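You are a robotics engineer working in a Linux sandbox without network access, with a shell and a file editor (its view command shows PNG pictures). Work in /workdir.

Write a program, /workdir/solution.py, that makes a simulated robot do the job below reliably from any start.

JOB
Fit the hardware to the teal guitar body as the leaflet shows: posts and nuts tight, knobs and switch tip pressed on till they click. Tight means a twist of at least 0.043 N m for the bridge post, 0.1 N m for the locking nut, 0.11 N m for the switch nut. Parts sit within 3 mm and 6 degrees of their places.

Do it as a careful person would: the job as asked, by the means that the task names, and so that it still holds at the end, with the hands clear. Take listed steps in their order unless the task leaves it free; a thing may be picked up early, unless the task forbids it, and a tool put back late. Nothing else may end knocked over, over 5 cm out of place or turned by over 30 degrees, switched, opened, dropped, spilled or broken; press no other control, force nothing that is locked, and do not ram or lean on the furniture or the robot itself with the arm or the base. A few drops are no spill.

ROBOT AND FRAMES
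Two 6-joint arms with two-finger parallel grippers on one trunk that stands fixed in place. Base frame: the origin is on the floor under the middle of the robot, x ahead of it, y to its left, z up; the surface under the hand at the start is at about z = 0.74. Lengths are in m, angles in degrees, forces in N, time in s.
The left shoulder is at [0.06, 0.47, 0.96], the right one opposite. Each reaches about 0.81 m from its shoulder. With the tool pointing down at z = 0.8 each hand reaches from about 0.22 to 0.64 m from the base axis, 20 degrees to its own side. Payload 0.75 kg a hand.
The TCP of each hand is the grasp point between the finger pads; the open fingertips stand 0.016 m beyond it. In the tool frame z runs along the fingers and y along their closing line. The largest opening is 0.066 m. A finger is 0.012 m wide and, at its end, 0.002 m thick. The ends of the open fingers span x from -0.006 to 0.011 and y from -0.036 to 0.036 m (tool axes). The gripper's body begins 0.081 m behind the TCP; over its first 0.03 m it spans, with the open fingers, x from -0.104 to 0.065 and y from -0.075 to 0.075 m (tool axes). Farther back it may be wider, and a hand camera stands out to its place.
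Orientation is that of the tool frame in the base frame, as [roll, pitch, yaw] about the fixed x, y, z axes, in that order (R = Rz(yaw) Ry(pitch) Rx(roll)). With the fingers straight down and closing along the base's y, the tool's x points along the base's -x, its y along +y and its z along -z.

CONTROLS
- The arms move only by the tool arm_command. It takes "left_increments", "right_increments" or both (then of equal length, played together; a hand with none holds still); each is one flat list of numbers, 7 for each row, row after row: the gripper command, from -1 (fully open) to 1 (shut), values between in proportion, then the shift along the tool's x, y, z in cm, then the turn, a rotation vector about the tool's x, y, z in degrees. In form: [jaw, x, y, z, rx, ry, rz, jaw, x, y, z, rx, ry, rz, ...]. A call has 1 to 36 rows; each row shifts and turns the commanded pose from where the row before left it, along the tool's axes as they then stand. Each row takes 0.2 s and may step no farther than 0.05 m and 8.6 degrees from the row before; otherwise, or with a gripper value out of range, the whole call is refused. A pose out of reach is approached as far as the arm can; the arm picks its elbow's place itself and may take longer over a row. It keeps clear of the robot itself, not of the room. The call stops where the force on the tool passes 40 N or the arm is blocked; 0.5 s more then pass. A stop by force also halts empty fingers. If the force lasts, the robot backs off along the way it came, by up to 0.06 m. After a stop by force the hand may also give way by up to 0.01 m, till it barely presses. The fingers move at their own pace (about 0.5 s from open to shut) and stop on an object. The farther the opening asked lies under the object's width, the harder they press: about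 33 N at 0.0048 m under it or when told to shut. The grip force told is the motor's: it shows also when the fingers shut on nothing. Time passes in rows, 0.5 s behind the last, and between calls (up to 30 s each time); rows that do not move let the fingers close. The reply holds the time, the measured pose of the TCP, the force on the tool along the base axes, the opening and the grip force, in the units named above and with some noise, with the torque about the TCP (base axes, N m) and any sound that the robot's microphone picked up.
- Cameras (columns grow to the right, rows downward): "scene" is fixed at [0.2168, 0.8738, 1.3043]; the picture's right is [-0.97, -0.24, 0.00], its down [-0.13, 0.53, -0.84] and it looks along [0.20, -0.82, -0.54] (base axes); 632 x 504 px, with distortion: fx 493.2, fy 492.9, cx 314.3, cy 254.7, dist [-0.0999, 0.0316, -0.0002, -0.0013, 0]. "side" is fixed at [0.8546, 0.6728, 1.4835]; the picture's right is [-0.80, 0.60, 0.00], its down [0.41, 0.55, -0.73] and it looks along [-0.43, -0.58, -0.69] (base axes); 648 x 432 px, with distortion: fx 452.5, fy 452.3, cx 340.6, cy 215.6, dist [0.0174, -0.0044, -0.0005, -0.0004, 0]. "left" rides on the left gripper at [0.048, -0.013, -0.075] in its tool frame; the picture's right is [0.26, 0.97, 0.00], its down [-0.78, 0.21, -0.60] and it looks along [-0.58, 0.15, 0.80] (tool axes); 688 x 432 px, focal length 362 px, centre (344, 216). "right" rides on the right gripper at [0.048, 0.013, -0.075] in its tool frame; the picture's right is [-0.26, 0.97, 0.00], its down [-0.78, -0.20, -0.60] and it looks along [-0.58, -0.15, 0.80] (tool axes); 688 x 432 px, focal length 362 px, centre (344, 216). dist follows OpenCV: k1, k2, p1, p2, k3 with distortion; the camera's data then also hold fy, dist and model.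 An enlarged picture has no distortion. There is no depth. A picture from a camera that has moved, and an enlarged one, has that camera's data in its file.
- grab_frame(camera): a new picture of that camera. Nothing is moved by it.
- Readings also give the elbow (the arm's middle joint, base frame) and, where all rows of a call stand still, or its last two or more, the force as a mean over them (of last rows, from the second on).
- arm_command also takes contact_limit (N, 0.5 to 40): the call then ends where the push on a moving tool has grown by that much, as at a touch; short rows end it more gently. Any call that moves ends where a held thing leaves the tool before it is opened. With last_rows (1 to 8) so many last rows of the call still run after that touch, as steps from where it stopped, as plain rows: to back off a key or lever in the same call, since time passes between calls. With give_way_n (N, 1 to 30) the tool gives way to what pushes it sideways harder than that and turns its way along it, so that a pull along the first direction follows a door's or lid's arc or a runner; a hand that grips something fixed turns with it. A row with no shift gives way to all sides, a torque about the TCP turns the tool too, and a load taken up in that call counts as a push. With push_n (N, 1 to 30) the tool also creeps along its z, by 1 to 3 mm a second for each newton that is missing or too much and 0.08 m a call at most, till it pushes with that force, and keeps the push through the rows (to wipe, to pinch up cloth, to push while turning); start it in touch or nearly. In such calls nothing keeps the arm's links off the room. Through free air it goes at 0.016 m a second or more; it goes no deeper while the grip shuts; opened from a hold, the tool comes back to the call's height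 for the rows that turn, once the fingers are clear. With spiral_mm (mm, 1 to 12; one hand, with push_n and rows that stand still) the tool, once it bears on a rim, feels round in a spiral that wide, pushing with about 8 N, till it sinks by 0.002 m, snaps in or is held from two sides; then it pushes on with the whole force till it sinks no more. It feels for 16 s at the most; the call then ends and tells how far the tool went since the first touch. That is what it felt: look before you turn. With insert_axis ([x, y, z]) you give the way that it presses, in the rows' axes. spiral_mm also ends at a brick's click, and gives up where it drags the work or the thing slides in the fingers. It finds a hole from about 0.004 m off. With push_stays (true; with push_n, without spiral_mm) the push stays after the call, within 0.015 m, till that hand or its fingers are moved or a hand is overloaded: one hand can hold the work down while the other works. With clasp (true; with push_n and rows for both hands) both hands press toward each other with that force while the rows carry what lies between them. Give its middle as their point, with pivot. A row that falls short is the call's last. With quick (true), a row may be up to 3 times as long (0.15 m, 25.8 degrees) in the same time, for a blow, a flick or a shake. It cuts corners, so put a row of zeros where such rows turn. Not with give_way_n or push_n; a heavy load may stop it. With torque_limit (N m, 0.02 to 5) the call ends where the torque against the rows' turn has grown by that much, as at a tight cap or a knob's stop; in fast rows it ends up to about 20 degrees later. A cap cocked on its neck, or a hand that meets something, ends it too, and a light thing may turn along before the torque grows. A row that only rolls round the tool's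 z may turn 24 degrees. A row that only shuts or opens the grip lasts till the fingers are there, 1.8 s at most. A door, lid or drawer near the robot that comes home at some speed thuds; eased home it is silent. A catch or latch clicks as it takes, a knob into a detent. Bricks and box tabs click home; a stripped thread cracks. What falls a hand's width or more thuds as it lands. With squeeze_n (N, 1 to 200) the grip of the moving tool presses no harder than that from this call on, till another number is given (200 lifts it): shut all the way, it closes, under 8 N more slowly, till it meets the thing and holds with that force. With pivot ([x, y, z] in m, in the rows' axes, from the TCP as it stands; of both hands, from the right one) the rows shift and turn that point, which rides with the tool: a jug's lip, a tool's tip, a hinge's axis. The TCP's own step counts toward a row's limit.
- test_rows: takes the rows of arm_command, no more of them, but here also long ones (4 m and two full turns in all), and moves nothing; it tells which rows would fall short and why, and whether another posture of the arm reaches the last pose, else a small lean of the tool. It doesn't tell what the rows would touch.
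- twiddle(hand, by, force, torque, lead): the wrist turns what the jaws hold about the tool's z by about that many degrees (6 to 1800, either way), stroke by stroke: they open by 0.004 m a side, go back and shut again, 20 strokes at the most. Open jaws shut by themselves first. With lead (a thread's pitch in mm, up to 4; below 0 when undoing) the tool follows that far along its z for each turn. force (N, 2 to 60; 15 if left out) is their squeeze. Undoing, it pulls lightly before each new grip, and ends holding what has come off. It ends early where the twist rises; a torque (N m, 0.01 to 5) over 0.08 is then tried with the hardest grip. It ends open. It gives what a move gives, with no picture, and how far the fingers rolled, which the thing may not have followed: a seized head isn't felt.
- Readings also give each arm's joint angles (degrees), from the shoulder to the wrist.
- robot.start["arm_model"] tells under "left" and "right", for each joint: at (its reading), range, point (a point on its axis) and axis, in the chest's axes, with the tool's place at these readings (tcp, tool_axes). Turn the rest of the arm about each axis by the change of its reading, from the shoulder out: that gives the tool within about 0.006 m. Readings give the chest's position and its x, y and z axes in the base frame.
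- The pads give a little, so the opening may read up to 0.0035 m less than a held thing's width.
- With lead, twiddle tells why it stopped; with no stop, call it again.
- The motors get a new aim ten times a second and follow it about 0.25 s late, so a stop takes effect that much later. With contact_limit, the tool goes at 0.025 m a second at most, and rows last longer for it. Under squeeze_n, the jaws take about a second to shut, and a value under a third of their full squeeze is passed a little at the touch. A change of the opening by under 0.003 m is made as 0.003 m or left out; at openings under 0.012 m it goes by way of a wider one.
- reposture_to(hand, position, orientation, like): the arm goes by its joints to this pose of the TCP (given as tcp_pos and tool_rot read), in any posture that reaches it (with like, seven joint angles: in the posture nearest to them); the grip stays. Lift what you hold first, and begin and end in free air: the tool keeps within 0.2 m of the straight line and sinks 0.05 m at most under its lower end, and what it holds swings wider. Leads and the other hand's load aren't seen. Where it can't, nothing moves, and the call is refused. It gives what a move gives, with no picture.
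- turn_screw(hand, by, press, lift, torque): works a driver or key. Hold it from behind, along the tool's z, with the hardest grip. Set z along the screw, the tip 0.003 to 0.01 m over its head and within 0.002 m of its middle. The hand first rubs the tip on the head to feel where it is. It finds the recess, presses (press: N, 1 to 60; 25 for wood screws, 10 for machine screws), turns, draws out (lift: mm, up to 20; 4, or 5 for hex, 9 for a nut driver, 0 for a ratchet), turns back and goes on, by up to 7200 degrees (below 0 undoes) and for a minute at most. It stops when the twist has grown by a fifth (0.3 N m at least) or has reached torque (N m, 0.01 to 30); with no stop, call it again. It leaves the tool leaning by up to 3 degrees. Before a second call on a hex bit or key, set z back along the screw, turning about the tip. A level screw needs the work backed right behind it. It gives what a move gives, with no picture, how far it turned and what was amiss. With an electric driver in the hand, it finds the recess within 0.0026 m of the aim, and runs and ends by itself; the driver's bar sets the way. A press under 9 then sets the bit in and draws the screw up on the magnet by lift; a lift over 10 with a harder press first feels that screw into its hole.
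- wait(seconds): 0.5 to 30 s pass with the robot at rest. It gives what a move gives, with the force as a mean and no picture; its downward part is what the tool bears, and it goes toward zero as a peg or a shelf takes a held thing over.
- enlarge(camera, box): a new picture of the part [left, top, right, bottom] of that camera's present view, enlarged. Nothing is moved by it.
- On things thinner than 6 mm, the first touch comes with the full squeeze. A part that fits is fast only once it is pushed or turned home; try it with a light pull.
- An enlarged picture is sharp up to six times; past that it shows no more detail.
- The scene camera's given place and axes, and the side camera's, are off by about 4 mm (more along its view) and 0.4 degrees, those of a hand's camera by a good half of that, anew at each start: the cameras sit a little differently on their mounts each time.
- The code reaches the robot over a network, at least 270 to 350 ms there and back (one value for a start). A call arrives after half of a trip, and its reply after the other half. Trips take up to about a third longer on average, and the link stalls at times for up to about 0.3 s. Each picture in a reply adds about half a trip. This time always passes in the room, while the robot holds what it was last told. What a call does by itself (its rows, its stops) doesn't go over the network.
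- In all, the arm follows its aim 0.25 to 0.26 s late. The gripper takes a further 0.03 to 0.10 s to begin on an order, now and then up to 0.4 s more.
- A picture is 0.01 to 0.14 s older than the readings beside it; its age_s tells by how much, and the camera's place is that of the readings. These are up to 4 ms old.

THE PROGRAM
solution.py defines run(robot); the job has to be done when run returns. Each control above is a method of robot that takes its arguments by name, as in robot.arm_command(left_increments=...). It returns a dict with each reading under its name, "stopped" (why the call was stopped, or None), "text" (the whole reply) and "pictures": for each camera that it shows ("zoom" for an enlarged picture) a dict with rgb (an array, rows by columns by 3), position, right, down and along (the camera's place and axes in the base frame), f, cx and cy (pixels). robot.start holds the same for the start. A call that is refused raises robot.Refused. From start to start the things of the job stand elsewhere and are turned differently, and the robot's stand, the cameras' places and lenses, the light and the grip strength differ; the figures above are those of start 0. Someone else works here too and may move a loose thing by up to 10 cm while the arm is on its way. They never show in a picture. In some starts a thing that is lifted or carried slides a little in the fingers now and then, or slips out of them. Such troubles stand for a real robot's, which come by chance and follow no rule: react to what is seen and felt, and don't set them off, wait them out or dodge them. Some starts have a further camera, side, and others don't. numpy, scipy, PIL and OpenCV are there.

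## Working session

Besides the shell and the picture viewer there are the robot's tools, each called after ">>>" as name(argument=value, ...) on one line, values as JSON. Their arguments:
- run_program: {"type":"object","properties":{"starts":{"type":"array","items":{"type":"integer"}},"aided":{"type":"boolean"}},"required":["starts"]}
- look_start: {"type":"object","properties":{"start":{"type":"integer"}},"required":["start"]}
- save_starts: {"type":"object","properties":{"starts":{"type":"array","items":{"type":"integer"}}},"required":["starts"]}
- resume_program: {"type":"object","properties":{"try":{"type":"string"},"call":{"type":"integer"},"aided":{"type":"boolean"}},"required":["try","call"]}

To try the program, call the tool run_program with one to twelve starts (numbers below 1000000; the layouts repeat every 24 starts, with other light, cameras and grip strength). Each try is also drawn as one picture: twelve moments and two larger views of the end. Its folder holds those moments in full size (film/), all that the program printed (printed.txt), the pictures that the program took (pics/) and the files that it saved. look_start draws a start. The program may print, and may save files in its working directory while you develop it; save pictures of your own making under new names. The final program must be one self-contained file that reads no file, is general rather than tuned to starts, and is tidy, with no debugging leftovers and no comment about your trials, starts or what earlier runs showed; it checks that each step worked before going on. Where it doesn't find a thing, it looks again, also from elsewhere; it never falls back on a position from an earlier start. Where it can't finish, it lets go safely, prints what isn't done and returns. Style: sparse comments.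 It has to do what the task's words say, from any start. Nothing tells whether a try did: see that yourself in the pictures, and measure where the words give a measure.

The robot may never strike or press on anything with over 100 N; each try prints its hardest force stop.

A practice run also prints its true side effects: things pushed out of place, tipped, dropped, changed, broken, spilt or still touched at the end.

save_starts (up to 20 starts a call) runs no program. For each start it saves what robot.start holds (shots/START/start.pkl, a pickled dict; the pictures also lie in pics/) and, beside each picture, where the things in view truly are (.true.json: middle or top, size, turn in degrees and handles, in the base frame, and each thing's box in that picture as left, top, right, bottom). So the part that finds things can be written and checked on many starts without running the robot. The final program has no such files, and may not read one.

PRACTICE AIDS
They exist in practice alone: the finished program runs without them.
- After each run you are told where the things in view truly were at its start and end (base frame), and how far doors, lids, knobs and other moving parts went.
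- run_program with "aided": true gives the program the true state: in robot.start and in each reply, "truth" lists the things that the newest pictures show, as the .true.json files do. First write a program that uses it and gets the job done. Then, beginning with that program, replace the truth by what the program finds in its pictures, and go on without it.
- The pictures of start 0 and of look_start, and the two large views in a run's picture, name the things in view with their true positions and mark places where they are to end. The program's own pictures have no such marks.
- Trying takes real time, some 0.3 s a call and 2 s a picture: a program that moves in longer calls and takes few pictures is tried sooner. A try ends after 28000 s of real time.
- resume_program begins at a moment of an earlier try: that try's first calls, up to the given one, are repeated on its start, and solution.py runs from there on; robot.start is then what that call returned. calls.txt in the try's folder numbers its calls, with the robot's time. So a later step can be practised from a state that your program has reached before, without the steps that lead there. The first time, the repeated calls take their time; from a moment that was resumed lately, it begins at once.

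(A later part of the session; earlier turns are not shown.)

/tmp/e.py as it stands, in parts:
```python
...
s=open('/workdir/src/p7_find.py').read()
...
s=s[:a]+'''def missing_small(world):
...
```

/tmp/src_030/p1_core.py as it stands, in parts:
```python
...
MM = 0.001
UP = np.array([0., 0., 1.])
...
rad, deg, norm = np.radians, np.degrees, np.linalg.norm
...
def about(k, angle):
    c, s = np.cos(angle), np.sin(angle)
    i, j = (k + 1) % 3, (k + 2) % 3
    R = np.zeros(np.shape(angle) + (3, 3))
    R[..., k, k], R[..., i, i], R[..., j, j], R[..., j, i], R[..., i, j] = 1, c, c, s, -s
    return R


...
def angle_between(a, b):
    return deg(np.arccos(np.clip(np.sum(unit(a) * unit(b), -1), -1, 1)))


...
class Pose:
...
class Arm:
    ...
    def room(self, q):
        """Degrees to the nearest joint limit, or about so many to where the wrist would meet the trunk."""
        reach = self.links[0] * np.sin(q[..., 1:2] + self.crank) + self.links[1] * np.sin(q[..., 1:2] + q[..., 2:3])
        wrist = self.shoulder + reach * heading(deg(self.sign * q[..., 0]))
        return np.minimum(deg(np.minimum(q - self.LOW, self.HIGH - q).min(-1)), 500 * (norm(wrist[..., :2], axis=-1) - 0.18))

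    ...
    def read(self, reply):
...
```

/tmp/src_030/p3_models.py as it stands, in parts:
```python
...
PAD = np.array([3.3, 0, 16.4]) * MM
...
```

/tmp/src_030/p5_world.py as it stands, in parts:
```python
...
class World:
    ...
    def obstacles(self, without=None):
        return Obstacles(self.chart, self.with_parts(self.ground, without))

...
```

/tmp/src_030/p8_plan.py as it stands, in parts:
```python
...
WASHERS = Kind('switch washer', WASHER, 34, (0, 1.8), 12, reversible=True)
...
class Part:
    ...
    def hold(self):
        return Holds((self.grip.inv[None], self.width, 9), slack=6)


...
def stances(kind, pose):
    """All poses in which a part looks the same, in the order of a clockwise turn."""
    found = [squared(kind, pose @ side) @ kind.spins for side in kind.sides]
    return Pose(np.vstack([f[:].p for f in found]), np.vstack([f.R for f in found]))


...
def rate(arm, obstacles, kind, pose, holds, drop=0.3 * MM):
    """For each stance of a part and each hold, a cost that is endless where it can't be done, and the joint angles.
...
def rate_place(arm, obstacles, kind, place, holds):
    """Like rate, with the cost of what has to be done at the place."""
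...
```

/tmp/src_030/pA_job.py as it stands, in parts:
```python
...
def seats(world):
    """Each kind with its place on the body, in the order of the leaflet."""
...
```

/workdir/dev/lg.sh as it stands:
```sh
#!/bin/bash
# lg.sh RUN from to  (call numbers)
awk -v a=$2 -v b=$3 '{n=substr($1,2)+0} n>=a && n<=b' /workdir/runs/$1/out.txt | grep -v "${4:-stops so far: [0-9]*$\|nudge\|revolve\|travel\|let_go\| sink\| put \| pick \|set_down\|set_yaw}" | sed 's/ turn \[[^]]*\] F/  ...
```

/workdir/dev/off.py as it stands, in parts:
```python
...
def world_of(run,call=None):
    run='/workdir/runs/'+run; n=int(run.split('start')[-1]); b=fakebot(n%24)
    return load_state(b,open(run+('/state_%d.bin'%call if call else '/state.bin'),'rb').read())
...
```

```bash
cd /workdir; dev/lg.sh 030_start47 1560 2140 | head -120
```

```text
[1561 2721s] spot 0s (P[ 343.7 -116.2 738.9] t0.0 y60.0, 0.7607) s283 was P[ 343.7 -116.2 738.9] t0.0 y60.0
[1565 2728s] home 4s miss [1.07 0.05 0.18]
[1566 2729s] bear 2.0 got [-0.04 -0.05 -0.05] z 738.8 F [-3.9 -5.4 7.5]
[1566 2729s] touch_down 1s 
[1569 2733s] check_load 0s 0.777 s284 grip [-0.25 0.02 -0.14] axis [-0. 0. -1.] q[52. 35. 92. -1. 51. -5.] open 33.2 sq 10
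[1569 2733s] plan_place 0s Place(P[ 344. -116. 739.5] t0.0 y0.0) 
[1571 2736s] aim_by 3s [0. 0. 0.] s284
[1572 2736s] check_load 0s 0.7952 s285 grip [-0.22 0.03 -0.21] axis [-0. 0. -1.] q[52. 35. 96. -0. 47. -5.] open 33.2 sq 10
[1575 2741s] home 3s miss [0.95 1.12 1.1 ]
[1579 2746s] spot 0s (P[ 344.5 -114.5 738.9] t0.0 y60.0, 0.7368) s286 was P[ 344. -116. 739.5] t0.0 y60.0
[1579 2746s] plan_take 0s (right, P[ 344.5 -114.5 738.9] t0.0 y60.0, P[ 3.3 0. 16.5] t180.0 y180.0, 0.034) switch washer
[1582 2751s] spot 0s (P[ 344.6 -114.4 739.1] t0.0 y59.8, 0.7378) s287 was P[ 344.5 -114.5 738.9] t0.0 y60.0
[1585 2756s] home 3s miss [-0.05 0.74 0.37]
[1586 2757s] bear 2.0 got [ 0.15 0.05 -0.28] z 738.5 F [-0.5 -0.1 9.1]
[1586 2757s] touch_down 1s 
[1589 2762s] check_load 0s 0.7983 s288 grip [ 0.29 0.03 -0.2 ] axis [-0. -0. -1.] q[52. 36. 92. -1. 51. -6.] open 33.5 sq 9
[1589 2762s] plan_place 0s Place(P[ 344. -116. 739.5] t0.0 y0.0) 
[1591 2765s] aim_by 3s [0. 0. 0.] s288
[1592 2765s] check_load 0s 0.7982 s289 grip [ 0.28 0.03 -0.17] axis [-0. 0. -1.] q[52. 35. 97. -1. 47. -6.] open 33.5 sq 10
[1596 2771s] home 4s miss [-1.05 0.47 -0.56]
[1600 2776s] spot 0s (P[ 342.7 -115.9 739.2] t0.0 y60.0, 0.7383) s290 was P[ 344. -116. 739.5] t0.0 y60.0
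[1600 2776s] plan_take 0s (right, P[ 342.7 -115.9 739.2] t0.0 y60.0, P[ 6. 0. 16.5] t180.0 y180.0, 0.034) switch washer
[1603 2782s] spot 0s (P[ 342.8 -115.8 738.6] t0.0 y60.0, 0.7534) s291 was P[ 342.7 -115.9 739.2] t0.0 y60.0
[1606 2787s] home 3s miss [-0.31 1.02 0.05]
[1607 2788s] bear 2.0 got [ 0.09 -0. 0.02] z 738.7 F [-0.4 -0.1 11.6]
[1607 2788s] touch_down 1s 
[1610 2792s] check_load 0s 0.77 s292 grip [ 1.73 0.02 -0.08] axis [-0. 0. -1.] q[52. 35. 92. -0. 52. -6.] open 33.2 sq 9
[1610 2792s] plan_place 0s Place(P[ 344. -116. 739.5] t0.0 y0.0) 
[1612 2796s] aim_by 4s [0. 0. 0.] s292
[1613 2796s] check_load 0s 0.7924 s293 grip [ 1.74 0.02 -0.14] axis [-0. 0. -1.] q[52. 36. 96. -1. 47. -5.] open 33.2 sq 10
[1616 2801s] home 3s miss [0.83 0.92 0.98]
[1620 2806s] spot 0s (P[ 344.9 -114.3 739.3] t0.0 y60.0, 0.7361) s294 was P[ 344. -116. 739.5] t0.0 y60.0
[1620 2806s] plan_take 0s (right, P[ 344.9 -114.3 739.3] t0.0 y60.0, P[ 4.5 0. 15.8] t165.0 y180.0, 0.034) switch washer
[1623 2813s] spot 0s (P[ 344.7 -114. 739.3] t0.0 y60.2, 0.7995) s295 was P[ 344.9 -114.3 739.3] t0.0 y60.0
[1629 2822s] home 7s miss [ 0.39 -0.44 -0.17]
[1630 2823s] bear 2.0 got [-0.26 -0.11 -0. ] z 740.3 F [2.5 4.6 0. ]
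[1630 2823s] touch_down 1s 
[1633 2827s] check_load 0s 0.7492 s296 grip [-1.55 -0.05 0.9 ] axis [ 0.27 0. -0.96] q[53. 44. 76. -3. 73. -3.] open 31.9 sq 10
[1633 2827s] plan_place 0s Place(P[564.5 -85.5 788.5] t0.0 y-0.2) 
[1636 2836s] aim_by 9s [0.59 0.48 0.16] s297
[1637 2836s] check_load 0s 0.7922 s298 grip [-1.59 0.01 0.84] axis [ 0.26 0. -0.96] q[ 35. 48. 58. 6. 59. 156.] open 31.9 sq 10
[1641 2842s] home 4s miss [ 0.79 -0.94 1.08]
[1650 2854s] home 12s miss [0.41 0.89 2.03]
[1654 2859s] settle 0s 0.0005547 
[1658 2864s] spot 0s (P[564.4 -85.4 789.5] t0.0 y-120.5, 0.7832) s299 was P[565.1 -85.1 788.7] t0.0 y-120.0
[1658 2864s] fit_part 697s 
[1658 2864s] RESULT WASHERS ok 697
[1658 2864s] ===== SWITCH_NUTS
[1658 2864s] plan_take 0s (left, P[542.5 361.8 757.4] t0.0 y-15.0, P[ 3.3 0. 18.6] t180.0 y180.0, 0.019) switch nut
[1662 2877s] spot 0s (P[542.6 362.6 756.8] t0.0 y-15.0, 0.7686) s300 was P[542.5 361.8 757.4] t0.0 y-15.0
[1666 2883s] home 4s miss [ 0.81 0.31 -0.67]
[1669 2887s] check_load 0s 0.7309 s301 grip [-1.54 -0.01 1.69] axis [-0.02 0. -1. ] q[13. 39. 82. -3. 58. -2.] open 17.3 sq 33
[1669 2887s] plan_place 0s Place(P[336. 8. 739.5] t0.0 y0.0) 
[1671 2895s] aim_by 8s [0. 0. 0.] s301
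[1672 2895s] check_load 0s 0.679 s302 grip [-1.49 -0.02 1.64] axis [-0.02 0. -1. ] q[61. 49. 68. -3. 61. 31.] open 17.3 sq 33
[1674 2898s] home 1s miss [ 0.82 -1.56 -0.36]
[1679 2905s] spot 0s (P[335.7 8.8 738.8] t0.0 y-30.1, 0.6762) s303 was P[336. 8. 739.5] t0.0 y-30.0
[1679 2905s] plan_take 0s (right, P[335.7 8.8 738.8] t0.0 y30.0, P[-0.9 0. 20.9] t157.5 y180.0, 0.019) switch nut
[1683 2920s] spot 0s (P[335.4 9.2 738.4] t0.0 y30.0, 0.7094) s304 was P[335.7 8.8 738.8] t0.0 y30.0
[1692 2932s] home 10s miss [0.97 1.65 0.69]
[1695 2936s] check_load 0s 0.7618 s305 grip [1.79 0.05 2.28] axis [-0.36 0. -0.93] q[ 65. 42. 82. -21. 40. 53.] open 17.3 sq 33
[1695 2936s] plan_place 0s Place(P[564.5 -85.5 790.3] t0.0 y-0.2) 
[1698 2942s] aim_by 6s [ 0.96 1.14 -0.07] s306
[1699 2942s] check_load 0s 0.7673 s307 grip [2.13 0.1 2.03] axis [-0.36 -0. -0.93] q[ 34. 58. 39. 14. 66. -42.] open 17.3 sq 33
[1702 2948s] home 3s miss [1.05 0.1 0.87]
[1705 2952s] home 4s miss [-0.13 0.38 0.37]
[1708 2956s] bear 2.0 got [-0.18 -0.02 -0.06] z 795.9 F [-8.8 -6.2 4.6]
[1709 2957s] bear 4.5 got [ 0.1 0.25 -0.2 ] z 795.7 F [ 4. 0.7 12.8]
[1709 2957s] settle 2s 0.001359 
[1711 2962s] bear -3.0 got [-0.18 -0.02 0.19] z 798.5 F [ 5.7 6.3 -6.6]
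[1712 2963s] start_thread 6s 95 
[1715 2968s] best_stroke 0s (right, P[ 0.7 1.2 20.9] t165.0 y-120.0, 45) 
[1722 2980s] home 8s miss [-1.24 -0.06 0.99]
[1731 2994s] home 7s miss [-0.08 1.06 -0.17]
[1738 3005s] home 4s miss [-0.65 0.14 0.18]
[1742 3013s] home 0s miss [-0.84 -0.16 -0.15]
[1747 3021s] home 1s miss [-2.23 0.17 -0.35]
[1760 3041s] home 12s miss [ 0.42 -0.42 -0.77]
[1771 3057s] home 9s miss [ 0.03 0.62 -0.39]
[1776 3066s] home 1s miss [-1.9 -1.11 -1.83]
[1789 3085s] home 12s miss [0.12 0.07 0.67]
[1794 3093s] home 1s miss [-0.11 0.43 0.86]
[1801 3104s] home 4s miss [ 0.7 -0.43 1.21]
[1806 3113s] home 1s miss [ 1.21 -0.02 0.28]
[1812 3123s] home 3s miss [0.27 0.3 0.95]
[1817 3132s] home 1s miss [ 0.88 -0.7 1.19]
[1822 3140s] home 1s miss [-1.08 -0.12 0.23]
[1827 3149s] home 1s miss [-1.09 -0.5 -0.91]
[1833 3159s] home 3s miss [0.7 0.33 1.24]
[1838 3168s] home 1s miss [-0.06 0.19 -0.27]
[1843 3177s] home 2s miss [-0.36 -0.26 -0.67]
[1849 3187s] home 2s miss [-0.59 -0.33 0.99]
[1858 3200s] home 7s miss [ 0.59 -0.43 0.64]
[1864 3210s] home 3s miss [-0.01 -0.16 -1.34]
[1869 3219s] home 2s miss [ 0.9 0.58 -0.32]
[1876 3231s] home 4s miss [0.69 0.89 1.17]
[1884 3244s] home 6s miss [ 1.35 -0.23 -1.3 ]
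[1892 3257s] home 6s miss [-0.77 -0.46 -0.06]
[1900 3270s] home 6s miss [ 0.76 -0.67 -0.27]
[1908 3283s] home 6s miss [-1.19 -0.36 -1.07]
[1921 3302s] home 12s miss [-1.9 -0.69 -0.19]
[1923 3305s] >> arm_command stopped in row 3 (right hand): the held thing left the tool; the commanded pose is now the measured one
[1924 3306s] screw TROUBLE the hand was stopped
[1927 3311s] recover 5s 
[1927 3311s] best_stroke 0s (right, P[ 0.7 1.2 20.9] t165.0 y-120.0, 45) 
[1933 3320s] home 6s miss [-0.58 -0.25 0.01]
[1938 3328s] home 1s miss [ 0.8 0.72 -0.28]
[1946 3342s] home 6s miss [-0.42 -0.94 -1.67]
[1952 3352s] home 3s miss [ 0.42 -0. -0.1 ]
[1967 3373s] home 14s miss [-0.54 -0.18 -0.94]
[1975 3386s] home 5s miss [-0.48 -0.85 1.27]
[1984 3399s] home 6s miss [1.04 0.53 0.79]
[1989 3408s] home 1s miss [-0.81 -0.79 -1.24]
[2000 3424s] home 9s miss [-0.79 0.02 -0.97]
[2006 3434s] home 2s miss [ 0.26 -0.86 0.23]
[2018 3452s] home 10s miss [-0.49 -0.96 0.11]
[2033 3474s] home 12s miss [0.66 0.24 0.7 ]
[2042 3488s] home 4s miss [-0.48 1.03 0.63]
[2050 3500s] home 3s miss [-1.08 -0.65 -0.64]
[2063 3518s] home 9s miss [ 0.34 -0.46 -0.28]
```

```bash
cd /workdir; cat > /tmp/a.py <<'E'
exec(open('/workdir/dev/off.py').read())
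exec(open('/workdir/src/pA_job.py').read())
w=world_of('030_start47',1187); arm=w.bot.right
kind,seat=[s for s in seats(w) if s[0] is WASHERS][0]
part=[p for p in w.parts if p.kind is WASHERS][0]
ob=w.obstacles(part)
c=rate_place(arm,ob,kind,seat,kind.holds).min(0)
for g in np.argsort(c+kind.holds.costs)[:14]: print(kind.holds.hands[g].p/MM, round(angle_between(kind.holds.hands[g].axis,-UP)), c[g], kind.holds.costs[g])
print(np.isfinite(c).sum())
for dx in (-3,-1.5,0,1.5):
  for dz in (0,-.3):
    part.grip=Pose(PAD+np.array([dx,0,dz])*MM,about(1,np.pi)); part.width=.034
    cost,q=rate(arm,ob,kind,seat.pose+UP*.6*MM,part.hold(),3.2*MM)
    tools=stances(kind,seat.pose+UP*.6*MM)[:,None]@part.hold().hands
    print(dx,dz,cost.min(),deg(q[:,0,2]).max(),arm.room(q).max())
E
OMP_NUM_THREADS=1 python /tmp/a.py; dev/lg.sh 030_start47 2050 2140 'stops so far: [0-9]*$\|nudge\|travel\|let_go' | head -30
```

```text
[  0.43   0.   -15.81] 158 1.7466202832362976 1.0298098179722768
[-0.43  0.   17.61] 23 1.7467404151358024 1.0298098179722777
[ -6.43   0.   -13.32] 158 1.9374866274455314 1.0338098179722777
[ 6.43  0.   15.12] 22 1.9379511822798143 1.0338098179722781
[ 1.76  0.   17.52] 15 2.1584433516064747 1.0209981161191337
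[ -1.76   0.   -15.72] 165 2.1588117758560084 1.0209981161191333
[  2.6    0.   -15.61] 150 2.178127130530143 1.041581639465278
[-2.6   0.   17.41] 30 2.1783343199988097 1.0415816394652788
[ 4.52  0.   15.84] 15 2.2303973885728916 1.0249981161191348
[ -4.52   0.   -14.04] 165 2.2348225417485503 1.0249981161191344
[ -8.23   0.   -12.36] 150 2.291077797137896 1.0455816394652788
[ 8.23  0.   14.16] 30 2.2915613315111125 1.0455816394652784
[-0.85  0.   16.82] 15 2.7742720162179593 0.9129981161191342
[  0.85   0.   -15.02] 165 2.7744978350387015 0.9129981161191337
64
-3 0 inf 10.770234977563836 -11.229765022436164
-3 -0.3 inf 10.770234977563836 -11.229765022436164
-1.5 0 inf 10.770234977563836 -11.229765022436164
-1.5 -0.3 inf 10.770234977563836 -11.229765022436164
0 0 inf 10.770234977563836 -11.229765022436164
0 -0.3 inf 10.770234977563836 -11.229765022436164
1.5 0 inf 10.770234977563836 -11.229765022436164
1.5 -0.3 inf 10.770234977563836 -11.229765022436164
[2050 3500s] home 3s miss [-1.08 -0.65 -0.64]
[2052 3502s] revolve 7..20 lag [ 0.53 -2.77 0.59 -0.18 -0.2 0.29] tq 0.090 [ 9.3 6. -0.3] open 14.6 sq 33 at [5.36 3.7 5.13]
[2053 3504s] revolve 27..40 lag [ 0.67 -0.71 -1.24 -0.15 0.54 0.63] tq 0.030 [-5.2 -5.7 0.4] open 14.3 sq 33 at [7.45 0.62 5.38]
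[2054 3505s] revolve 45..45 lag [ 0.73 -0.68 -1.29 -0.13 0.56 0.23] tq 0.070 [-6.4 -6.8 -0.2] open 14.0 sq 33 at [ 8.09 -0.36 5.49]
[2063 3518s] home 9s miss [ 0.34 -0.46 -0.28]
[2065 3521s] revolve 7..20 lag [ 0.5 -2.16 -0.63 -0.19 0.31 0.35] tq 0.100 [ 8.5 6.3 -0.9] open 17.0 sq 33 at [2.7 1.89 4.75]
[2066 3523s] revolve 27..40 lag [ 0.56 -0.66 -1.67 0.03 0.59 0.38] tq 0.040 [-6.2 -5.9 -0.7] open 17.0 sq 33 at [ 4.07 -0.27 4.84]
[2067 3524s] revolve 45..45 lag [ 0.65 -1.2 -0.55 -0.19 -0.36 0.28] tq 0.040 [-7.4 -7.2 -1.1] open 17.0 sq 33 at [ 4.35 -0.89 4.74]
[2071 3531s] home 3s miss [ 0.35 -0.03 0.19]
[2073 3533s] revolve 7..20 lag [ 0.43 -2.38 0.02 0.04 -0.12 0.13] tq 0.040 [ 2.4 1.2 -1. ] open 17.0 sq 33 at [2.07 1.07 3.72]
[2074 3535s] revolve 27..40 lag [ 0.6 -1.27 -0.76 -0.12 -0.17 0.5 ] tq 0.040 [-9.4 -7.5 -0.2] open 17.0 sq 33 at [ 3.27 -0.94 3.84]
[2075 3536s] revolve 45..45 lag [ 0.66 -1.19 -0.91 -0.19 -0.08 0.33] tq 0.070 [-7.7 -7.1 -0.5] open 17.0 sq 33 at [ 3.49 -1.5 3.79]
[2080 3544s] home 4s miss [-0.6 0.98 0.05]
[2082 3547s] revolve 7..20 lag [ 0.49 -2.34 0.27 -0.03 -0.21 0.46] tq 0.040 [ 2.2 1.7 -0.1] open 17.0 sq 33 at [2.1 0.56 2.97]
[2083 3549s] revolve 27..40 lag [ 0.68 -1.5 -0.32 -0.26 -0.43 0.57] tq 0.080 [-1.9 -2.2 -0.2] open 17.0 sq 33 at [ 3.18 -1.23 2.63]
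[2084 3550s] revolve 45..45 lag [ 0.74 -1.42 -0.46 -0.35 -0.36 0.73] tq 0.060 [-7.6 -7.7 -0.1] open 17.0 sq 33 at [ 3.34 -1.8 2.68]
[2088 3557s] home 3s miss [-0.08 -0.51 0.2 ]
[2090 3560s] revolve 7..20 lag [ 0.45 -2.39 0.28 0.07 0.17 0.32] tq 0.040 [ 9.8 7.1 -0.1] open 17.0 sq 33 at [3.11 1.52 3.56]
[2091 3561s] revolve 27..40 lag [ 0.65 -1.44 -0.58 -0.08 -0. 0.24] tq 0.070 [-0.3 -0.8 0.3] open 17.0 sq 33 at [ 3.85 -1.22 3.46]
[2092 3562s] revolve 45..45 lag [ 0.66 -1.09 -1.28 -0.02 0.49 0.51] tq 0.060 [-6.2 -6.6 -0.2] open 17.0 sq 33 at [ 3.96 -1.85 3.53]
[2110 3587s] home 21s miss [ 0.76 1.42 -0.08]
[2112 3590s] revolve 7..20 lag [ 0.35 -2.1 -0.48 0. -0.02 0.12] tq 0.080 [ 7.4 5.9 -0.2] open 17.8 sq 33 at [1.36 0.41 4.43]
[2113 3592s] revolve 27..40 lag [ 0.56 -0.57 -1. -0.31 -0.09 0.62] tq 0.060 [-7.4 -6.8 1.1] open 17.3 sq 33 at [ 3.01 -0.67 4.37]
[2114 3593s] revolve 45..45 lag [ 0.58 -0.71 -0.74 -0.27 -0.27 0.58] tq 0.070 [-1.6 -2.1 2.9] open 17.3 sq 33 at [ 3.5 -1.09 4.3 ]
[2118 3600s] home 3s miss [-0.19 -0.03 -0.36]
[2120 3602s] revolve 7..20 lag [ 0.33 -2.15 -0.4 -0.03 0.17 0.54] tq 0.180 [6.8 4.7 0.3] open 17.0 sq 33 at [0.99 0.36 3.08]
[2121 3604s] revolve 27..40 lag [ 0.59 -1.06 -0.23 -0.28 -0.17 0.54] tq 0.140 [-5.7 -6.7 0.8] open 17.3 sq 33 at [ 3.78 -0.59 3.26]
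[2122 3605s] revolve 45..45 lag [ 0.64 -0.64 -1.08 0.02 0.85 0.24] tq 0.100 [-2.3 -3. -0.5] open 15.9 sq 33 at [ 5.69 -1. 3.77]
[2126 3612s] home 3s miss [ 0.12 0.69 -0.57]
[2128 3615s] revolve 7..20 lag [ 0.33 -2.26 0.05 -0.13 -0.29 0.52] tq -0.010 [ 0.5 0.1 -5.1] open 17.3 sq 33 at [-0.55 -0.63 4.66]
```

```bash
cd /workdir; grep -n "RESULT\|TROUBLE\|>>" runs/030_start37/out.txt | tail -40
```

```text
66:[213 353s]   pick TROUBLE the bridge post is not where it was
255:[433 781s] RESULT POSTS ok 449
260:[436 792s]   pick TROUBLE the bridge post is not where it was
365:[547 1038s] RESULT POSTS ok 257
405:[582 1093s] RESULT SPACERS ok 56
443:[613 1142s] RESULT SPACERS ok 48
517:[678 1249s] RESULT TAILPIECES ok 107
614:[784 1483s] RESULT NUTS ok 234
706:[887 1713s] RESULT NUTS ok 230
778:[951 1814s] RESULT BRIDGES ok 101
814:[981 1864s] RESULT PICKUPS ok 51
853:[1013 1915s] RESULT PICKUPS ok 50
887:[1040 1962s] RESULT RINGS ok 47
923:[1070 2012s] RESULT RINGS ok 50
954:[1095 2054s] RESULT GUARDS ok 43
1024:[1153 2168s]   pick TROUBLE the fingers missed the switch washer
1083:[1217 2299s] RESULT WASHERS ok 244
1407:[1601 2961s]    >> arm_command stopped in row 4 (right hand): the held thing left the tool; the commanded pose is now the measured one
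1408:[1602 2962s]   screw TROUBLE the hand was stopped
1416:[1612 2978s]    >> arm_command stopped in row 3 (right hand): the held thing left the tool; the commanded pose is now the measured one
1417:[1613 2979s]   screw TROUBLE the hand was stopped
1434:[1637 3016s]   screw TROUBLE the switch nut does not get tight
1449:[1654 3050s]     check_load TROUBLE the switch nut is not in the hand
1450:[1654 3050s]   pick TROUBLE the switch nut is not in the hand
1453:[1659 3060s] RESULT SWITCH_NUTS FAILED 761 
1476:[1684 3108s]       aim_by TROUBLE the place does not show where it should be
1477:[1684 3108s]     put TROUBLE the place does not show where it should be
1478:[1684 3108s]   set_down TROUBLE the place does not show where it should be
1497:[1700 3134s]    >> arm_command heard: snap
1504:[1704 3139s] RESULT KNOBS ok 76
1533:[1728 3176s]    >> arm_command heard: snap
1540:[1732 3181s] RESULT KNOBS ok 42
1555:[1745 3205s] RESULT KNOBS FAILED 23 
```

```bash
cd /workdir; dev/lg.sh 030_start37 1217 1290 | head -30; echo ...; dev/lg.sh 030_start37 1520 1690 'stops so far: [0-9]*$\|nudge\|travel\|let_go' | head -90
```

```text
[1217 2299s] spot 0s (P[ 569.1 -131.1 790.4] t0.0 y30.0, 0.7377) s221 was P[ 569.5 -131.6 789.6] t0.0 y30.0
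[1217 2299s] fit_part 244s 
[1217 2299s] RESULT WASHERS ok 244
[1217 2299s] ===== SWITCH_NUTS
[1217 2299s] plan_take 0s (left, P[543.4 315. 758.4] t0.0 y-15.0, P[ 1.2 0. 18.9] t172.5 y180.0, 0.019) switch nut
[1221 2311s] spot 0s (P[543.7 315.3 758.5] t0.0 y-15.0, 0.7653) s222 was P[543.4 315. 758.4] t0.0 y-15.0
[1224 2317s] home 3s miss [ 0.04 -0.45 -0.33]
[1227 2320s] check_load 0s 0.7612 s223 grip [0.32 0.29 1.62] axis [-0.12 -0. -0.99] q[19. 37. 85. -3. 51. 2.] open 17.2 sq 33
[1227 2320s] plan_place 0s Place(P[340. 0. 740.1] t0.0 y0.0) 
[1229 2328s] aim_by 8s [0. 0. 0.] s223
[1230 2328s] check_load 0s 0.7361 s224 grip [0.37 0.28 1.54] axis [-0.12 -0. -0.99] q[62. 49. 70. -3. 53. -0.] open 17.2 sq 33
[1233 2333s] home 3s miss [-1.02 -0.5 0.24]
[1238 2340s] spot 0s (P[339. 0.6 739.3] t0.0 y-60.1, 0.6548) s225 was P[340. 0. 740.1] t0.0 y-60.0
[1238 2340s] plan_take 0s (right, P[339. 0.6 739.3] t0.0 y60.0, P[ 1.8 0. 19.6] t165.0 y180.0, 0.019) switch nut
[1242 2352s] spot 0s (P[338.9 0.1 738.7] t0.0 y60.0, 0.7334) s226 was P[339. 0.6 739.3] t0.0 y60.0
[1245 2357s] home 3s miss [-0.36 1.06 -0.45]
[1246 2359s] bear 2.0 got [-1.14 -0.62 -2.04] z 740.1 F [-4.1 -4.9 4.8]
[1247 2360s] bear 2.0 got [ 0.13 -0.15 -0.07] z 740.0 F [-2.1 -0.6 8.4]
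[1247 2360s] touch_down 2s 
[1250 2363s] check_load 0s 0.7365 s227 grip [2.35 0.33 0.77] axis [-0.25 -0. -0.97] q[59. 42. 81. 0. 43. -1.] open 17.8 sq 33
[1250 2363s] plan_place 0s Place(P[ 568.6 -132.3 790.9] t0.0 y0.2) 
[1253 2370s] aim_by 7s [0.3 0.83 0.32] s228
[1254 2370s] check_load 0s 0.7883 s229 grip [2.45 0.35 0.63] axis [-0.26 -0. -0.97] q[ 31. 57. 41. 11. 73. -46.] open 17.8 sq 33
[1257 2375s] home 3s miss [ 1.13 -0.51 1.5 ]
[1265 2385s] home 10s miss [-0.01 0.63 0.78]
[1268 2389s] bear 2.0 got [-0.21 -0. -0.07] z 797.6 F [-8.8 -5.3 5.8]
[1269 2390s] bear 4.5 got [ 0.06 -0.05 0. ] z 797.6 F [-4.4 -3.2 8.3]
[1269 2390s] settle 2s 0.002283 
[1271 2396s] bear -3.0 got [-0.23 0.17 0.1 ] z 798.5 F [-2.9 -3.1 -9.3]
[1272 2397s] start_thread 7s 115 
...
[1521 2830s] revolve 8..60 lag [ 0.25 -1.42 0.5 -0.37 -1.03 0.69] tq 0.050 [-9.1 -6.6 0.9] open 17.5 sq 33 at [ 2.36 -0.84 3.47]
[1530 2844s] home 9s miss [ 0.34 -0.32 -0.94]
[1532 2846s] revolve 7..20 lag [ 0.15 -2.05 0.47 -0.05 -0.3 0.48] tq 0.070 [8. 4.7 1.1] open 17.6 sq 33 at [2.04 1.61 5.4 ]
[1533 2848s] revolve 27..40 lag [ 0.18 -0.81 -0.7 0.02 0.07 0.37] tq 0.080 [-5.4 -4.5 0. ] open 17.6 sq 33 at [2.9 0.41 5.33]
[1534 2850s] revolve 47..60 lag [ 0.22 -0.81 -0.71 -0.05 -0.06 0.25] tq 0.090 [-7.4 -5.7 0.4] open 17.6 sq 33 at [ 2.98 -0.76 5.17]
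[1539 2859s] home 4s miss [-0.26 -0.21 0.87]
[1541 2862s] revolve 7..20 lag [ 0.12 -1.89 0.12 -0.08 -0.13 0.09] tq 0.070 [-3.8 -1. -2.9] open 17.1 sq 33 at [2.23 1.64 3.36]
[1542 2864s] revolve 27..40 lag [ 0.16 -1.09 -0.14 -0.05 -0.67 0.28] tq 0.040 [-4.6 -4.3 0.7] open 17.1 sq 33 at [3.03 0.23 3.32]
[1543 2865s] revolve 47..60 lag [ 0.24 -1.22 0.08 -0.19 -0.88 0.62] tq 0.070 [-9.7 -6.8 1.4] open 17.1 sq 33 at [ 3.13 -1.21 2.94]
[1546 2872s] home 1s miss [0.7 0.78 0.73]
[1548 2875s] revolve 7..20 lag [ 0.12 -1.89 -0.14 0.08 0.15 0.36] tq 0.070 [10. 5.3 1.5] open 17.6 sq 33 at [0.74 0.34 3.34]
[1549 2876s] revolve 27..40 lag [ 0.18 -1.22 -0.02 0.03 -0.75 0.3 ] tq 0.070 [-6.8 -6.4 -0.4] open 17.6 sq 33 at [ 1.18 -0.37 3.13]
[1550 2878s] revolve 47..60 lag [ 0.23 -1.3 0.16 -0.06 -0.97 0.39] tq 0.050 [-9.1 -6.8 0. ] open 17.6 sq 33 at [ 1.33 -1.06 3.17]
[1562 2896s] home 13s miss [-0.01 0.14 -0.36]
[1564 2899s] revolve 7..20 lag [ 0.12 -2.37 0.65 0.11 -0.56 0.25] tq 0.080 [7.8 4.4 0. ] open 17.6 sq 33 at [1.97 1.59 4.52]
[1565 2901s] revolve 27..40 lag [ 0.29 -0.8 -0.82 -0.14 0.05 0.55] tq 0.040 [-5.8 -5.3 -0.6] open 17.6 sq 33 at [3.01 0.16 4.46]
[1566 2902s] revolve 47..60 lag [ 0.34 -0.58 -1.25 -0.21 0.26 0.57] tq 0.090 [-7.8 -5.8 -0.1] open 17.6 sq 33 at [ 3.19 -1.23 4.47]
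[1576 2918s] home 10s miss [ 1.1 0.11 -0.04]
[1578 2921s] revolve 7..20 lag [ 0.24 -2.25 0.41 0.02 -0.2 0.32] tq 0.040 [8.6 5.4 0.6] open 17.2 sq 33 at [1.38 0.9 3.81]
[1579 2922s] revolve 27..40 lag [ 0.42 -0.81 -0.66 -0.36 0.1 0.88] tq 0.050 [-5.6 -5. 0.1] open 17.2 sq 32 at [ 1.86 -0.12 3.72]
[1580 2924s] revolve 47..60 lag [ 0.4 -0.98 -0.31 -0.16 -0.32 0.35] tq 0.040 [3.2 1.4 6.2] open 17.1 sq 33 at [ 2.1 -1.47 3.64]
[1583 2930s] home 1s miss [ 0.36 0.21 -0.23]
[1585 2933s] revolve 7..20 lag [ 0.21 -2.46 0.83 0. -0.68 0.32] tq 0.060 [8.1 4.9 1.1] open 17.5 sq 33 at [1.84 1.31 4.03]
[1586 2935s] revolve 27..40 lag [ 0.32 -0.69 -0.95 -0.18 0.16 0.54] tq 0.080 [-6.9 -5.1 1.8] open 17.5 sq 33 at [2.73 0.15 4.12]
[1587 2936s] revolve 47..60 lag [ 0.44 -1.23 0.09 -0.29 -0.68 0.29] tq 0.090 [-8.2 -6.5 0.9] open 17.5 sq 33 at [ 3.19 -1.48 3.76]
[1590 2942s] home 2s miss [-0.79 -0.87 -0.23]
[1592 2945s] revolve 7..20 lag [ 0.3 -1.87 -0.42 -0.19 0.36 0.33] tq 0.050 [9.8 5.5 1.1] open 17.4 sq 32 at [3.15 2.34 3.83]
[1593 2947s] revolve 27..40 lag [ 0.36 -0.93 -0.6 -0.19 -0.05 0.79] tq 0.200 [-7.9 -5.8 0.5] open 16.9 sq 33 at [4.56 0.88 3.92]
[1594 2948s] revolve 47..60 lag [ 0.48 -1.22 -0.02 -0.04 -0.19 0.25] tq 0.000 [-6.2 -5.4 -0.6] open 16.2 sq 33 at [ 6.91 -1.34 3.99]
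[1598 2956s] home 3s miss [-0.59 -0.54 -0.34]
[1600 2959s] revolve 7..20 lag [ 0.2 -2.27 0.45 -0.19 -0.3 0.57] tq 0.140 [ 3.3 1.7 -3.8] open 16.9 sq 33 at [2.99 3.09 4.15]
[1601 2961s] >> arm_command stopped in row 4 (right hand): the held thing left the tool; the commanded pose is now the measured one
[1602 2962s] screw TROUBLE the hand was stopped
[1605 2966s] recover 5s 
[1605 2966s] best_stroke 0s (right, P[ 1.9 3.2 20.5] t172.5 y-120.0, 60) 
[1610 2975s] home 5s miss [ 0.32 0.27 -0.42]
[1612 2978s] >> arm_command stopped in row 3 (right hand): the held thing left the tool; the commanded pose is now the measured one
[1613 2979s] screw TROUBLE the hand was stopped
[1616 2984s] recover 5s 
[1616 2984s] best_stroke 0s (right, P[ 1.9 3.2 20.5] t172.5 y-120.0, 60) 
[1622 2993s] home 6s miss [0.56 0.01 0.35]
[1627 3000s] home 3s miss [-0.31 0.29 -0.08]
[1634 3010s] home 5s miss [-0.76 -0.3 -0.36]
[1637 3016s] screw TROUBLE the switch nut does not get tight
[1639 3020s] recover 4s 
[1646 3033s] assign 2 top [('switch nut', 61), ('switch nut', 55)] -> [('switch nut', 'P[ 556.9 -137.7 795.5] t1.3 y-0.4')]
[1646 3033s] inspect 13s ((60.89, P[ 556.9 -137.7 792.5] t1.3 y-0.4, switch nut), (54.87, P[ 556.9 -137.6 798.3] t178.5 y179.3, switch nut), (24.22, P[ 558.5 -138.6 792. ] t12.6 y179.0, switch nut)) 
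[1646 3033s] search 13s 
[1646 3033s] plan_take 0s (right, P[ 556.9 -137.7 792.5] t1.3 y37.7, P[-1.2 0. 20.2] t165.0 y180.0, 0.019) switch nut
[1649 3042s] spot 0s (P[ 556.8 -137.7 792.9] t1.3 y37.4, 0.5764) s233 was P[ 556.9 -137.7 792.5] t1.3 y37.7
[1650 3044s] set_y2s miss [-0.12 0.27 0.23] turn [ 0.07 -0.08 -0.11]
[1652 3047s] home 3s miss [-0.33 -0.07 0.63]
[1654 3050s] check_load TROUBLE the switch nut is not in the hand
[1654 3050s] pick TROUBLE the switch nut is not in the hand
[1657 3055s] recover 5s 
[1659 3060s] RESULT SWITCH_NUTS FAILED 761 
[1660 3063s] ===== KNOBS
[1660 3063s] plan_take 0s (left, P[591.7 384. 751.6] t0.2 y-19.2, P[ 3.3 0. 18.4] t180.0 y180.0, 0.0248) knob
[1663 3068s] spot 0s (P[591.8 384.5 751.6] t0.2 y-19.3, 0.8648) s234 was P[591.7 384. 751.6] t0.2 y-19.2
[1664 3070s] set_y2s miss [ 0.6 -1.27 1.22] turn [-0.08 -0.17 -0.16]
[1670 3079s] home 8s miss [ 0.52 -0.12 1.07]
[1673 3082s] check_load 0s 0.7573 s235 grip [-0.96 0.22 0.95] axis [ 0.03 0. -1. ] q[ 11. 50. 62. -3. 69. -11.] open 23.8 sq 33
[1673 3082s] pick 19s 
[1673 3082s] plan_place 0s Place(P[417.3 202.1 792.1] t0.0 y0.2) 
[1684 3108s] follow_body 19s P[488.3 74.4 789.1] t0.0 y-3.7
[1684 3108s] aim_by TROUBLE the place does not show where it should be
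[1684 3108s] put TROUBLE the place does not show where it should be
[1684 3108s] set_down TROUBLE the place does not show where it should be
[1686 3113s] recover 6s 
[1686 3113s] plan_place 0s Place(P[422.7 204.9 792.1] t0.0 y-3.7) 
[1689 3119s] aim_by 6s [0.26 0.22 0.31] s241
[1690 3119s] check_load 0s 0.7448 s242 grip [-1.07 0.24 1.02] axis [ 0.02 -0. -1. ] q[39. 32. 88. -3. 60. 7.] open 23.8 sq 33
```

```bash
cd /workdir; n=$(grep "===== TIPS" runs/030_start45/out.txt | head -1 | sed 's/^\[\([0-9]*\).*/\1/'); dev/lg.sh 030_start45 $n 9999 'stops so far: [0-9]*$\|nudge\|travel\|let_go\| put \| pick \|set_down\|set_yaw' | head -100
```

```text
[1604 3026s] spot 0s (P[338.6 -32.7 792.4] t0.0 y-60.0, 0.863) s261 was P[338.6 -32.6 792.3] t0.0 y-60.0
[1604 3026s] fit_part 51s 
[1604 3026s] RESULT KNOBS ok 51
[1604 3026s] ===== TIPS
[1604 3026s] plan_take 0s (left, P[314.3 181.6 754.2] t87.1 y77.3, P[-11.4 0. 19.4] t127.5 y180.0, 0.0094) switch tip
[1607 3037s] spot 0s (P[313.1 182.3 754.1] t87.1 y78.2, 0.8457) s262 was P[314.3 181.6 754.2] t87.1 y77.3
[1614 3048s] home 8s miss [ 1.12 -1.02 0.29]
[1617 3051s] check_load 0s 0.4451 s263 grip [8.67 0.06 1.84] axis [-0.9 0. -0.44] q[ 30. 22. 127. 64. 35. 54.] open 8.1 sq 33
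[1617 3051s] plan_place 0s Place(P[382.1 62.1 794.6] t90.0 y45.0) 
[1619 3061s] aim_by 10s [0. 0. 0.] s263
[1620 3061s] check_load 0s 0.6814 s264 grip [8.99 0.2 0.96] axis [-0.89 -0. -0.46] q[40. 46. 71. 27. 67. 74.] open 8.1 sq 33
[1623 3066s] home 3s miss [1.49 0.23 1.06]
[1625 3068s] sink 2s 
[1629 3073s] spot 0s (P[381.8 60.5 794.6] t90.0 y44.6, 0.746) s265 was P[382.1 62.1 794.6] t90.0 y45.0
[1629 3073s] plan_take 0s (left, P[381.8 60.5 794.6] t90.0 y44.6, P[-8.6 0. 23.1] t142.5 y180.0, 0.0094) switch tip
[1632 3080s] spot 0s (P[381.7 60.5 794.2] t90.0 y44.6, 0.8454) s266 was P[381.8 60.5 794.6] t90.0 y44.6
[1636 3086s] home 5s miss [0.31 0.21 0.27]
[1639 3090s] check_load 0s 0.7803 s267 grip [3.2 0.36 5.08] axis [-0.58 -0. -0.81] q[33. 52. 67. 51. 81. 61.] open 8.1 sq 33
[1639 3090s] plan_place 0s Place(P[360. 0. 789.7] t0.0 y0.0) 
[1641 3097s] aim_by 7s [0. 0. 0.] s267
[1642 3097s] check_load 0s 0.7242 s268 grip [3.11 0.33 5.01] axis [-0.58 -0. -0.82] q[ 66. 31. 95. -42. 29. 71.] open 8.1 sq 33
[1651 3110s] home 10s miss [ 0.26 -1.11 0.7 ]
[1653 3113s] sink 3s 
[1657 3118s] spot 0s (P[361.2 -0.1 789.7] t0.0 y-30.2, 0.8561) s269 was P[360. 0. 789.7] t0.0 y-30.0
[1657 3118s] plan_take 0s (right, P[361.2 -0.1 789.7] t0.0 y60.0, P[ 3.3 0. 19.7] t180.0 y180.0, 0.0094) switch tip
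[1661 3129s] spot 0s (P[360.1 0.3 789.8] t0.0 y60.0, 0.9047) s270 was P[361.2 -0.1 789.7] t0.0 y60.0
[1665 3136s] home 5s miss [0.37 0.77 0.18]
[1668 3139s] check_load 0s 0.3558 s271 grip [-0.39 -0.11 2.32] axis [-0. -0. -1.] q[57. 51. 52. -1. 78. 1.] open 8.1 sq 33
[1668 3139s] plan_place 0s Place(P[ 514.5 -230.2 802.7] t0.0 y0.4) 
[1671 3146s] aim_by 6s [0.43 1.62 0.41] s272
[1672 3146s] check_load 0s 0.3541 s273 grip [-1.27 -0.21 1.99] axis [ 0.45 -0. -0.89] q[30. 40. 71. -1. 69. 4.] open 8.1 sq 33
[1674 3151s] recover 5s 
[1674 3151s] plan_place 0s Place(P[ 514.5 -230.2 802.7] t0.0 y0.4) 
[1677 3155s] aim_by 4s [0.2 1.35 0.44] s274
[1678 3155s] check_load 0s 0.3237 s275 grip [-1.27 0. 1.99] axis [ 0.45 -0. -0.89] q[ 39. 51. 56. -24. 86. -57.] open 8.1 sq 33
[1684 3165s] home 7s miss [-0.09 -0.45 1.29]
[1686 3167s] sink 3s 
[1687 3169s] bear 2.0 got [0.01 0.13 0.13] z 809.2 F [-4.3 -4.3 3.9]
[1688 3170s] bear 4.5 got [ 0.13 -0.08 -0.13] z 809.0 F [-6.7 -4.9 7.2]
[1688 3170s] settle 2s 0.001575 
[1689 3171s] bear 6.0 got [-0.05 -0. -0.09] z 808.9 F [-0.2 1.1 8.9]
[1690 3172s] bear 8.5 got [ 0.01 -0.15 -0.13] z 808.8 F [-3.1 -0.6 12.4]
[1691 3174s] bear 11.0 got [-0.02 0.08 0.12] z 808.9 F [4.9 2.8 6.9]
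[1692 3175s] bear 13.5 got [ 0.15 -0.07 -0.22] z 808.7 F [-1.3 0.1 14.2]
[1693 3176s] bear 16.0 got [ 0.19 -0.13 -0.06] z 808.6 F [-4.5 -1.6 19.4]
[1694 3178s] bear 18.5 got [-0.15 0.1 0.05] z 808.7 F [ 4.5 4. 12.1]
[1695 3179s] bear 21.0 got [ 0.17 0.28 -2.13] z 806.6 F [-3.3 0.3 21.4]
[1696 3180s] bear 23.5 got [-0.18 0.11 0. ] z 806.6 F [ 2.7 3.8 17.4]
[1697 3181s] bear 26.0 got [-0.44 0.03 -4.9 ] z 801.7 F [-2.8 0.8 24.1]
[1698 3183s] press 13s False 
[1700 3186s] lift_off 4s 
[1702 3190s] recover 4s 
[1702 3190s] plan_place 0s Place(P[ 514.5 -230.2 802.7] t0.0 y0.4) 
[1705 3193s] aim_by 3s [0.32 1.42 0.39] s276
[1706 3193s] check_load 0s 0.3916 s277 grip [-0.93 -0.14 1.82] axis [ 0.44 -0. -0.9 ] q[ 40. 51. 56. -24. 85. -57.] open 7.8 sq 33
[1715 3206s] home 10s miss [ 0.14 -0.5 0.4 ]
[1719 3212s] sink 5s 
[1719 3212s] settle 0s -0.001319 
[1720 3213s] bear 6.0 got [ 0.97 1.32 -3.38] z 802.7 F [3.2 2.7 6. ]
[1721 3214s] bear 8.5 got [ 0.21 -0.07 -0.42] z 802.3 F [-5.3 -2.8 11.7]
[1722 3215s] bear 11.0 got [ 0.09 -0.02 -0.08] z 802.2 F [-4.8 -2. 15.3]
[1723 3217s] bear 13.5 got [ 0.22 -0.19 -0.01] z 802.2 F [-6.1 -3. 19. ]
[1724 3218s] bear 16.0 got [ 0.15 -0.05 -0.05] z 802.1 F [-10.1 -5. 21.3]
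[1725 3219s] bear 18.5 got [-0.26 0. 0.06] z 802.2 F [ 3.1 2.3 15.5]
[1726 3221s] bear 21.0 got [ 0.18 -0.05 -0.09] z 802.1 F [-5.5 -2.5 24.6]
[1727 3222s] bear 23.5 got [ 0.11 -0.01 -0.2 ] z 801.9 F [-5.5 -0.9 25.4]
[1728 3223s] bear 26.0 got [-0.07 -0.07 -1.19] z 800.7 F [-3.2 -0.3 26.7]
[1729 3224s] press 13s False 
[1731 3228s] lift_off 4s 
[1733 3232s] recover 4s 
[1733 3232s] plan_place 0s 
[1740 3246s] sink 7s 
[1742 3251s] lay_down 19s 
[1744 3256s] RESULT TIPS FAILED 230 
[1745 3262s] USAGE 429 MB 220 s
```

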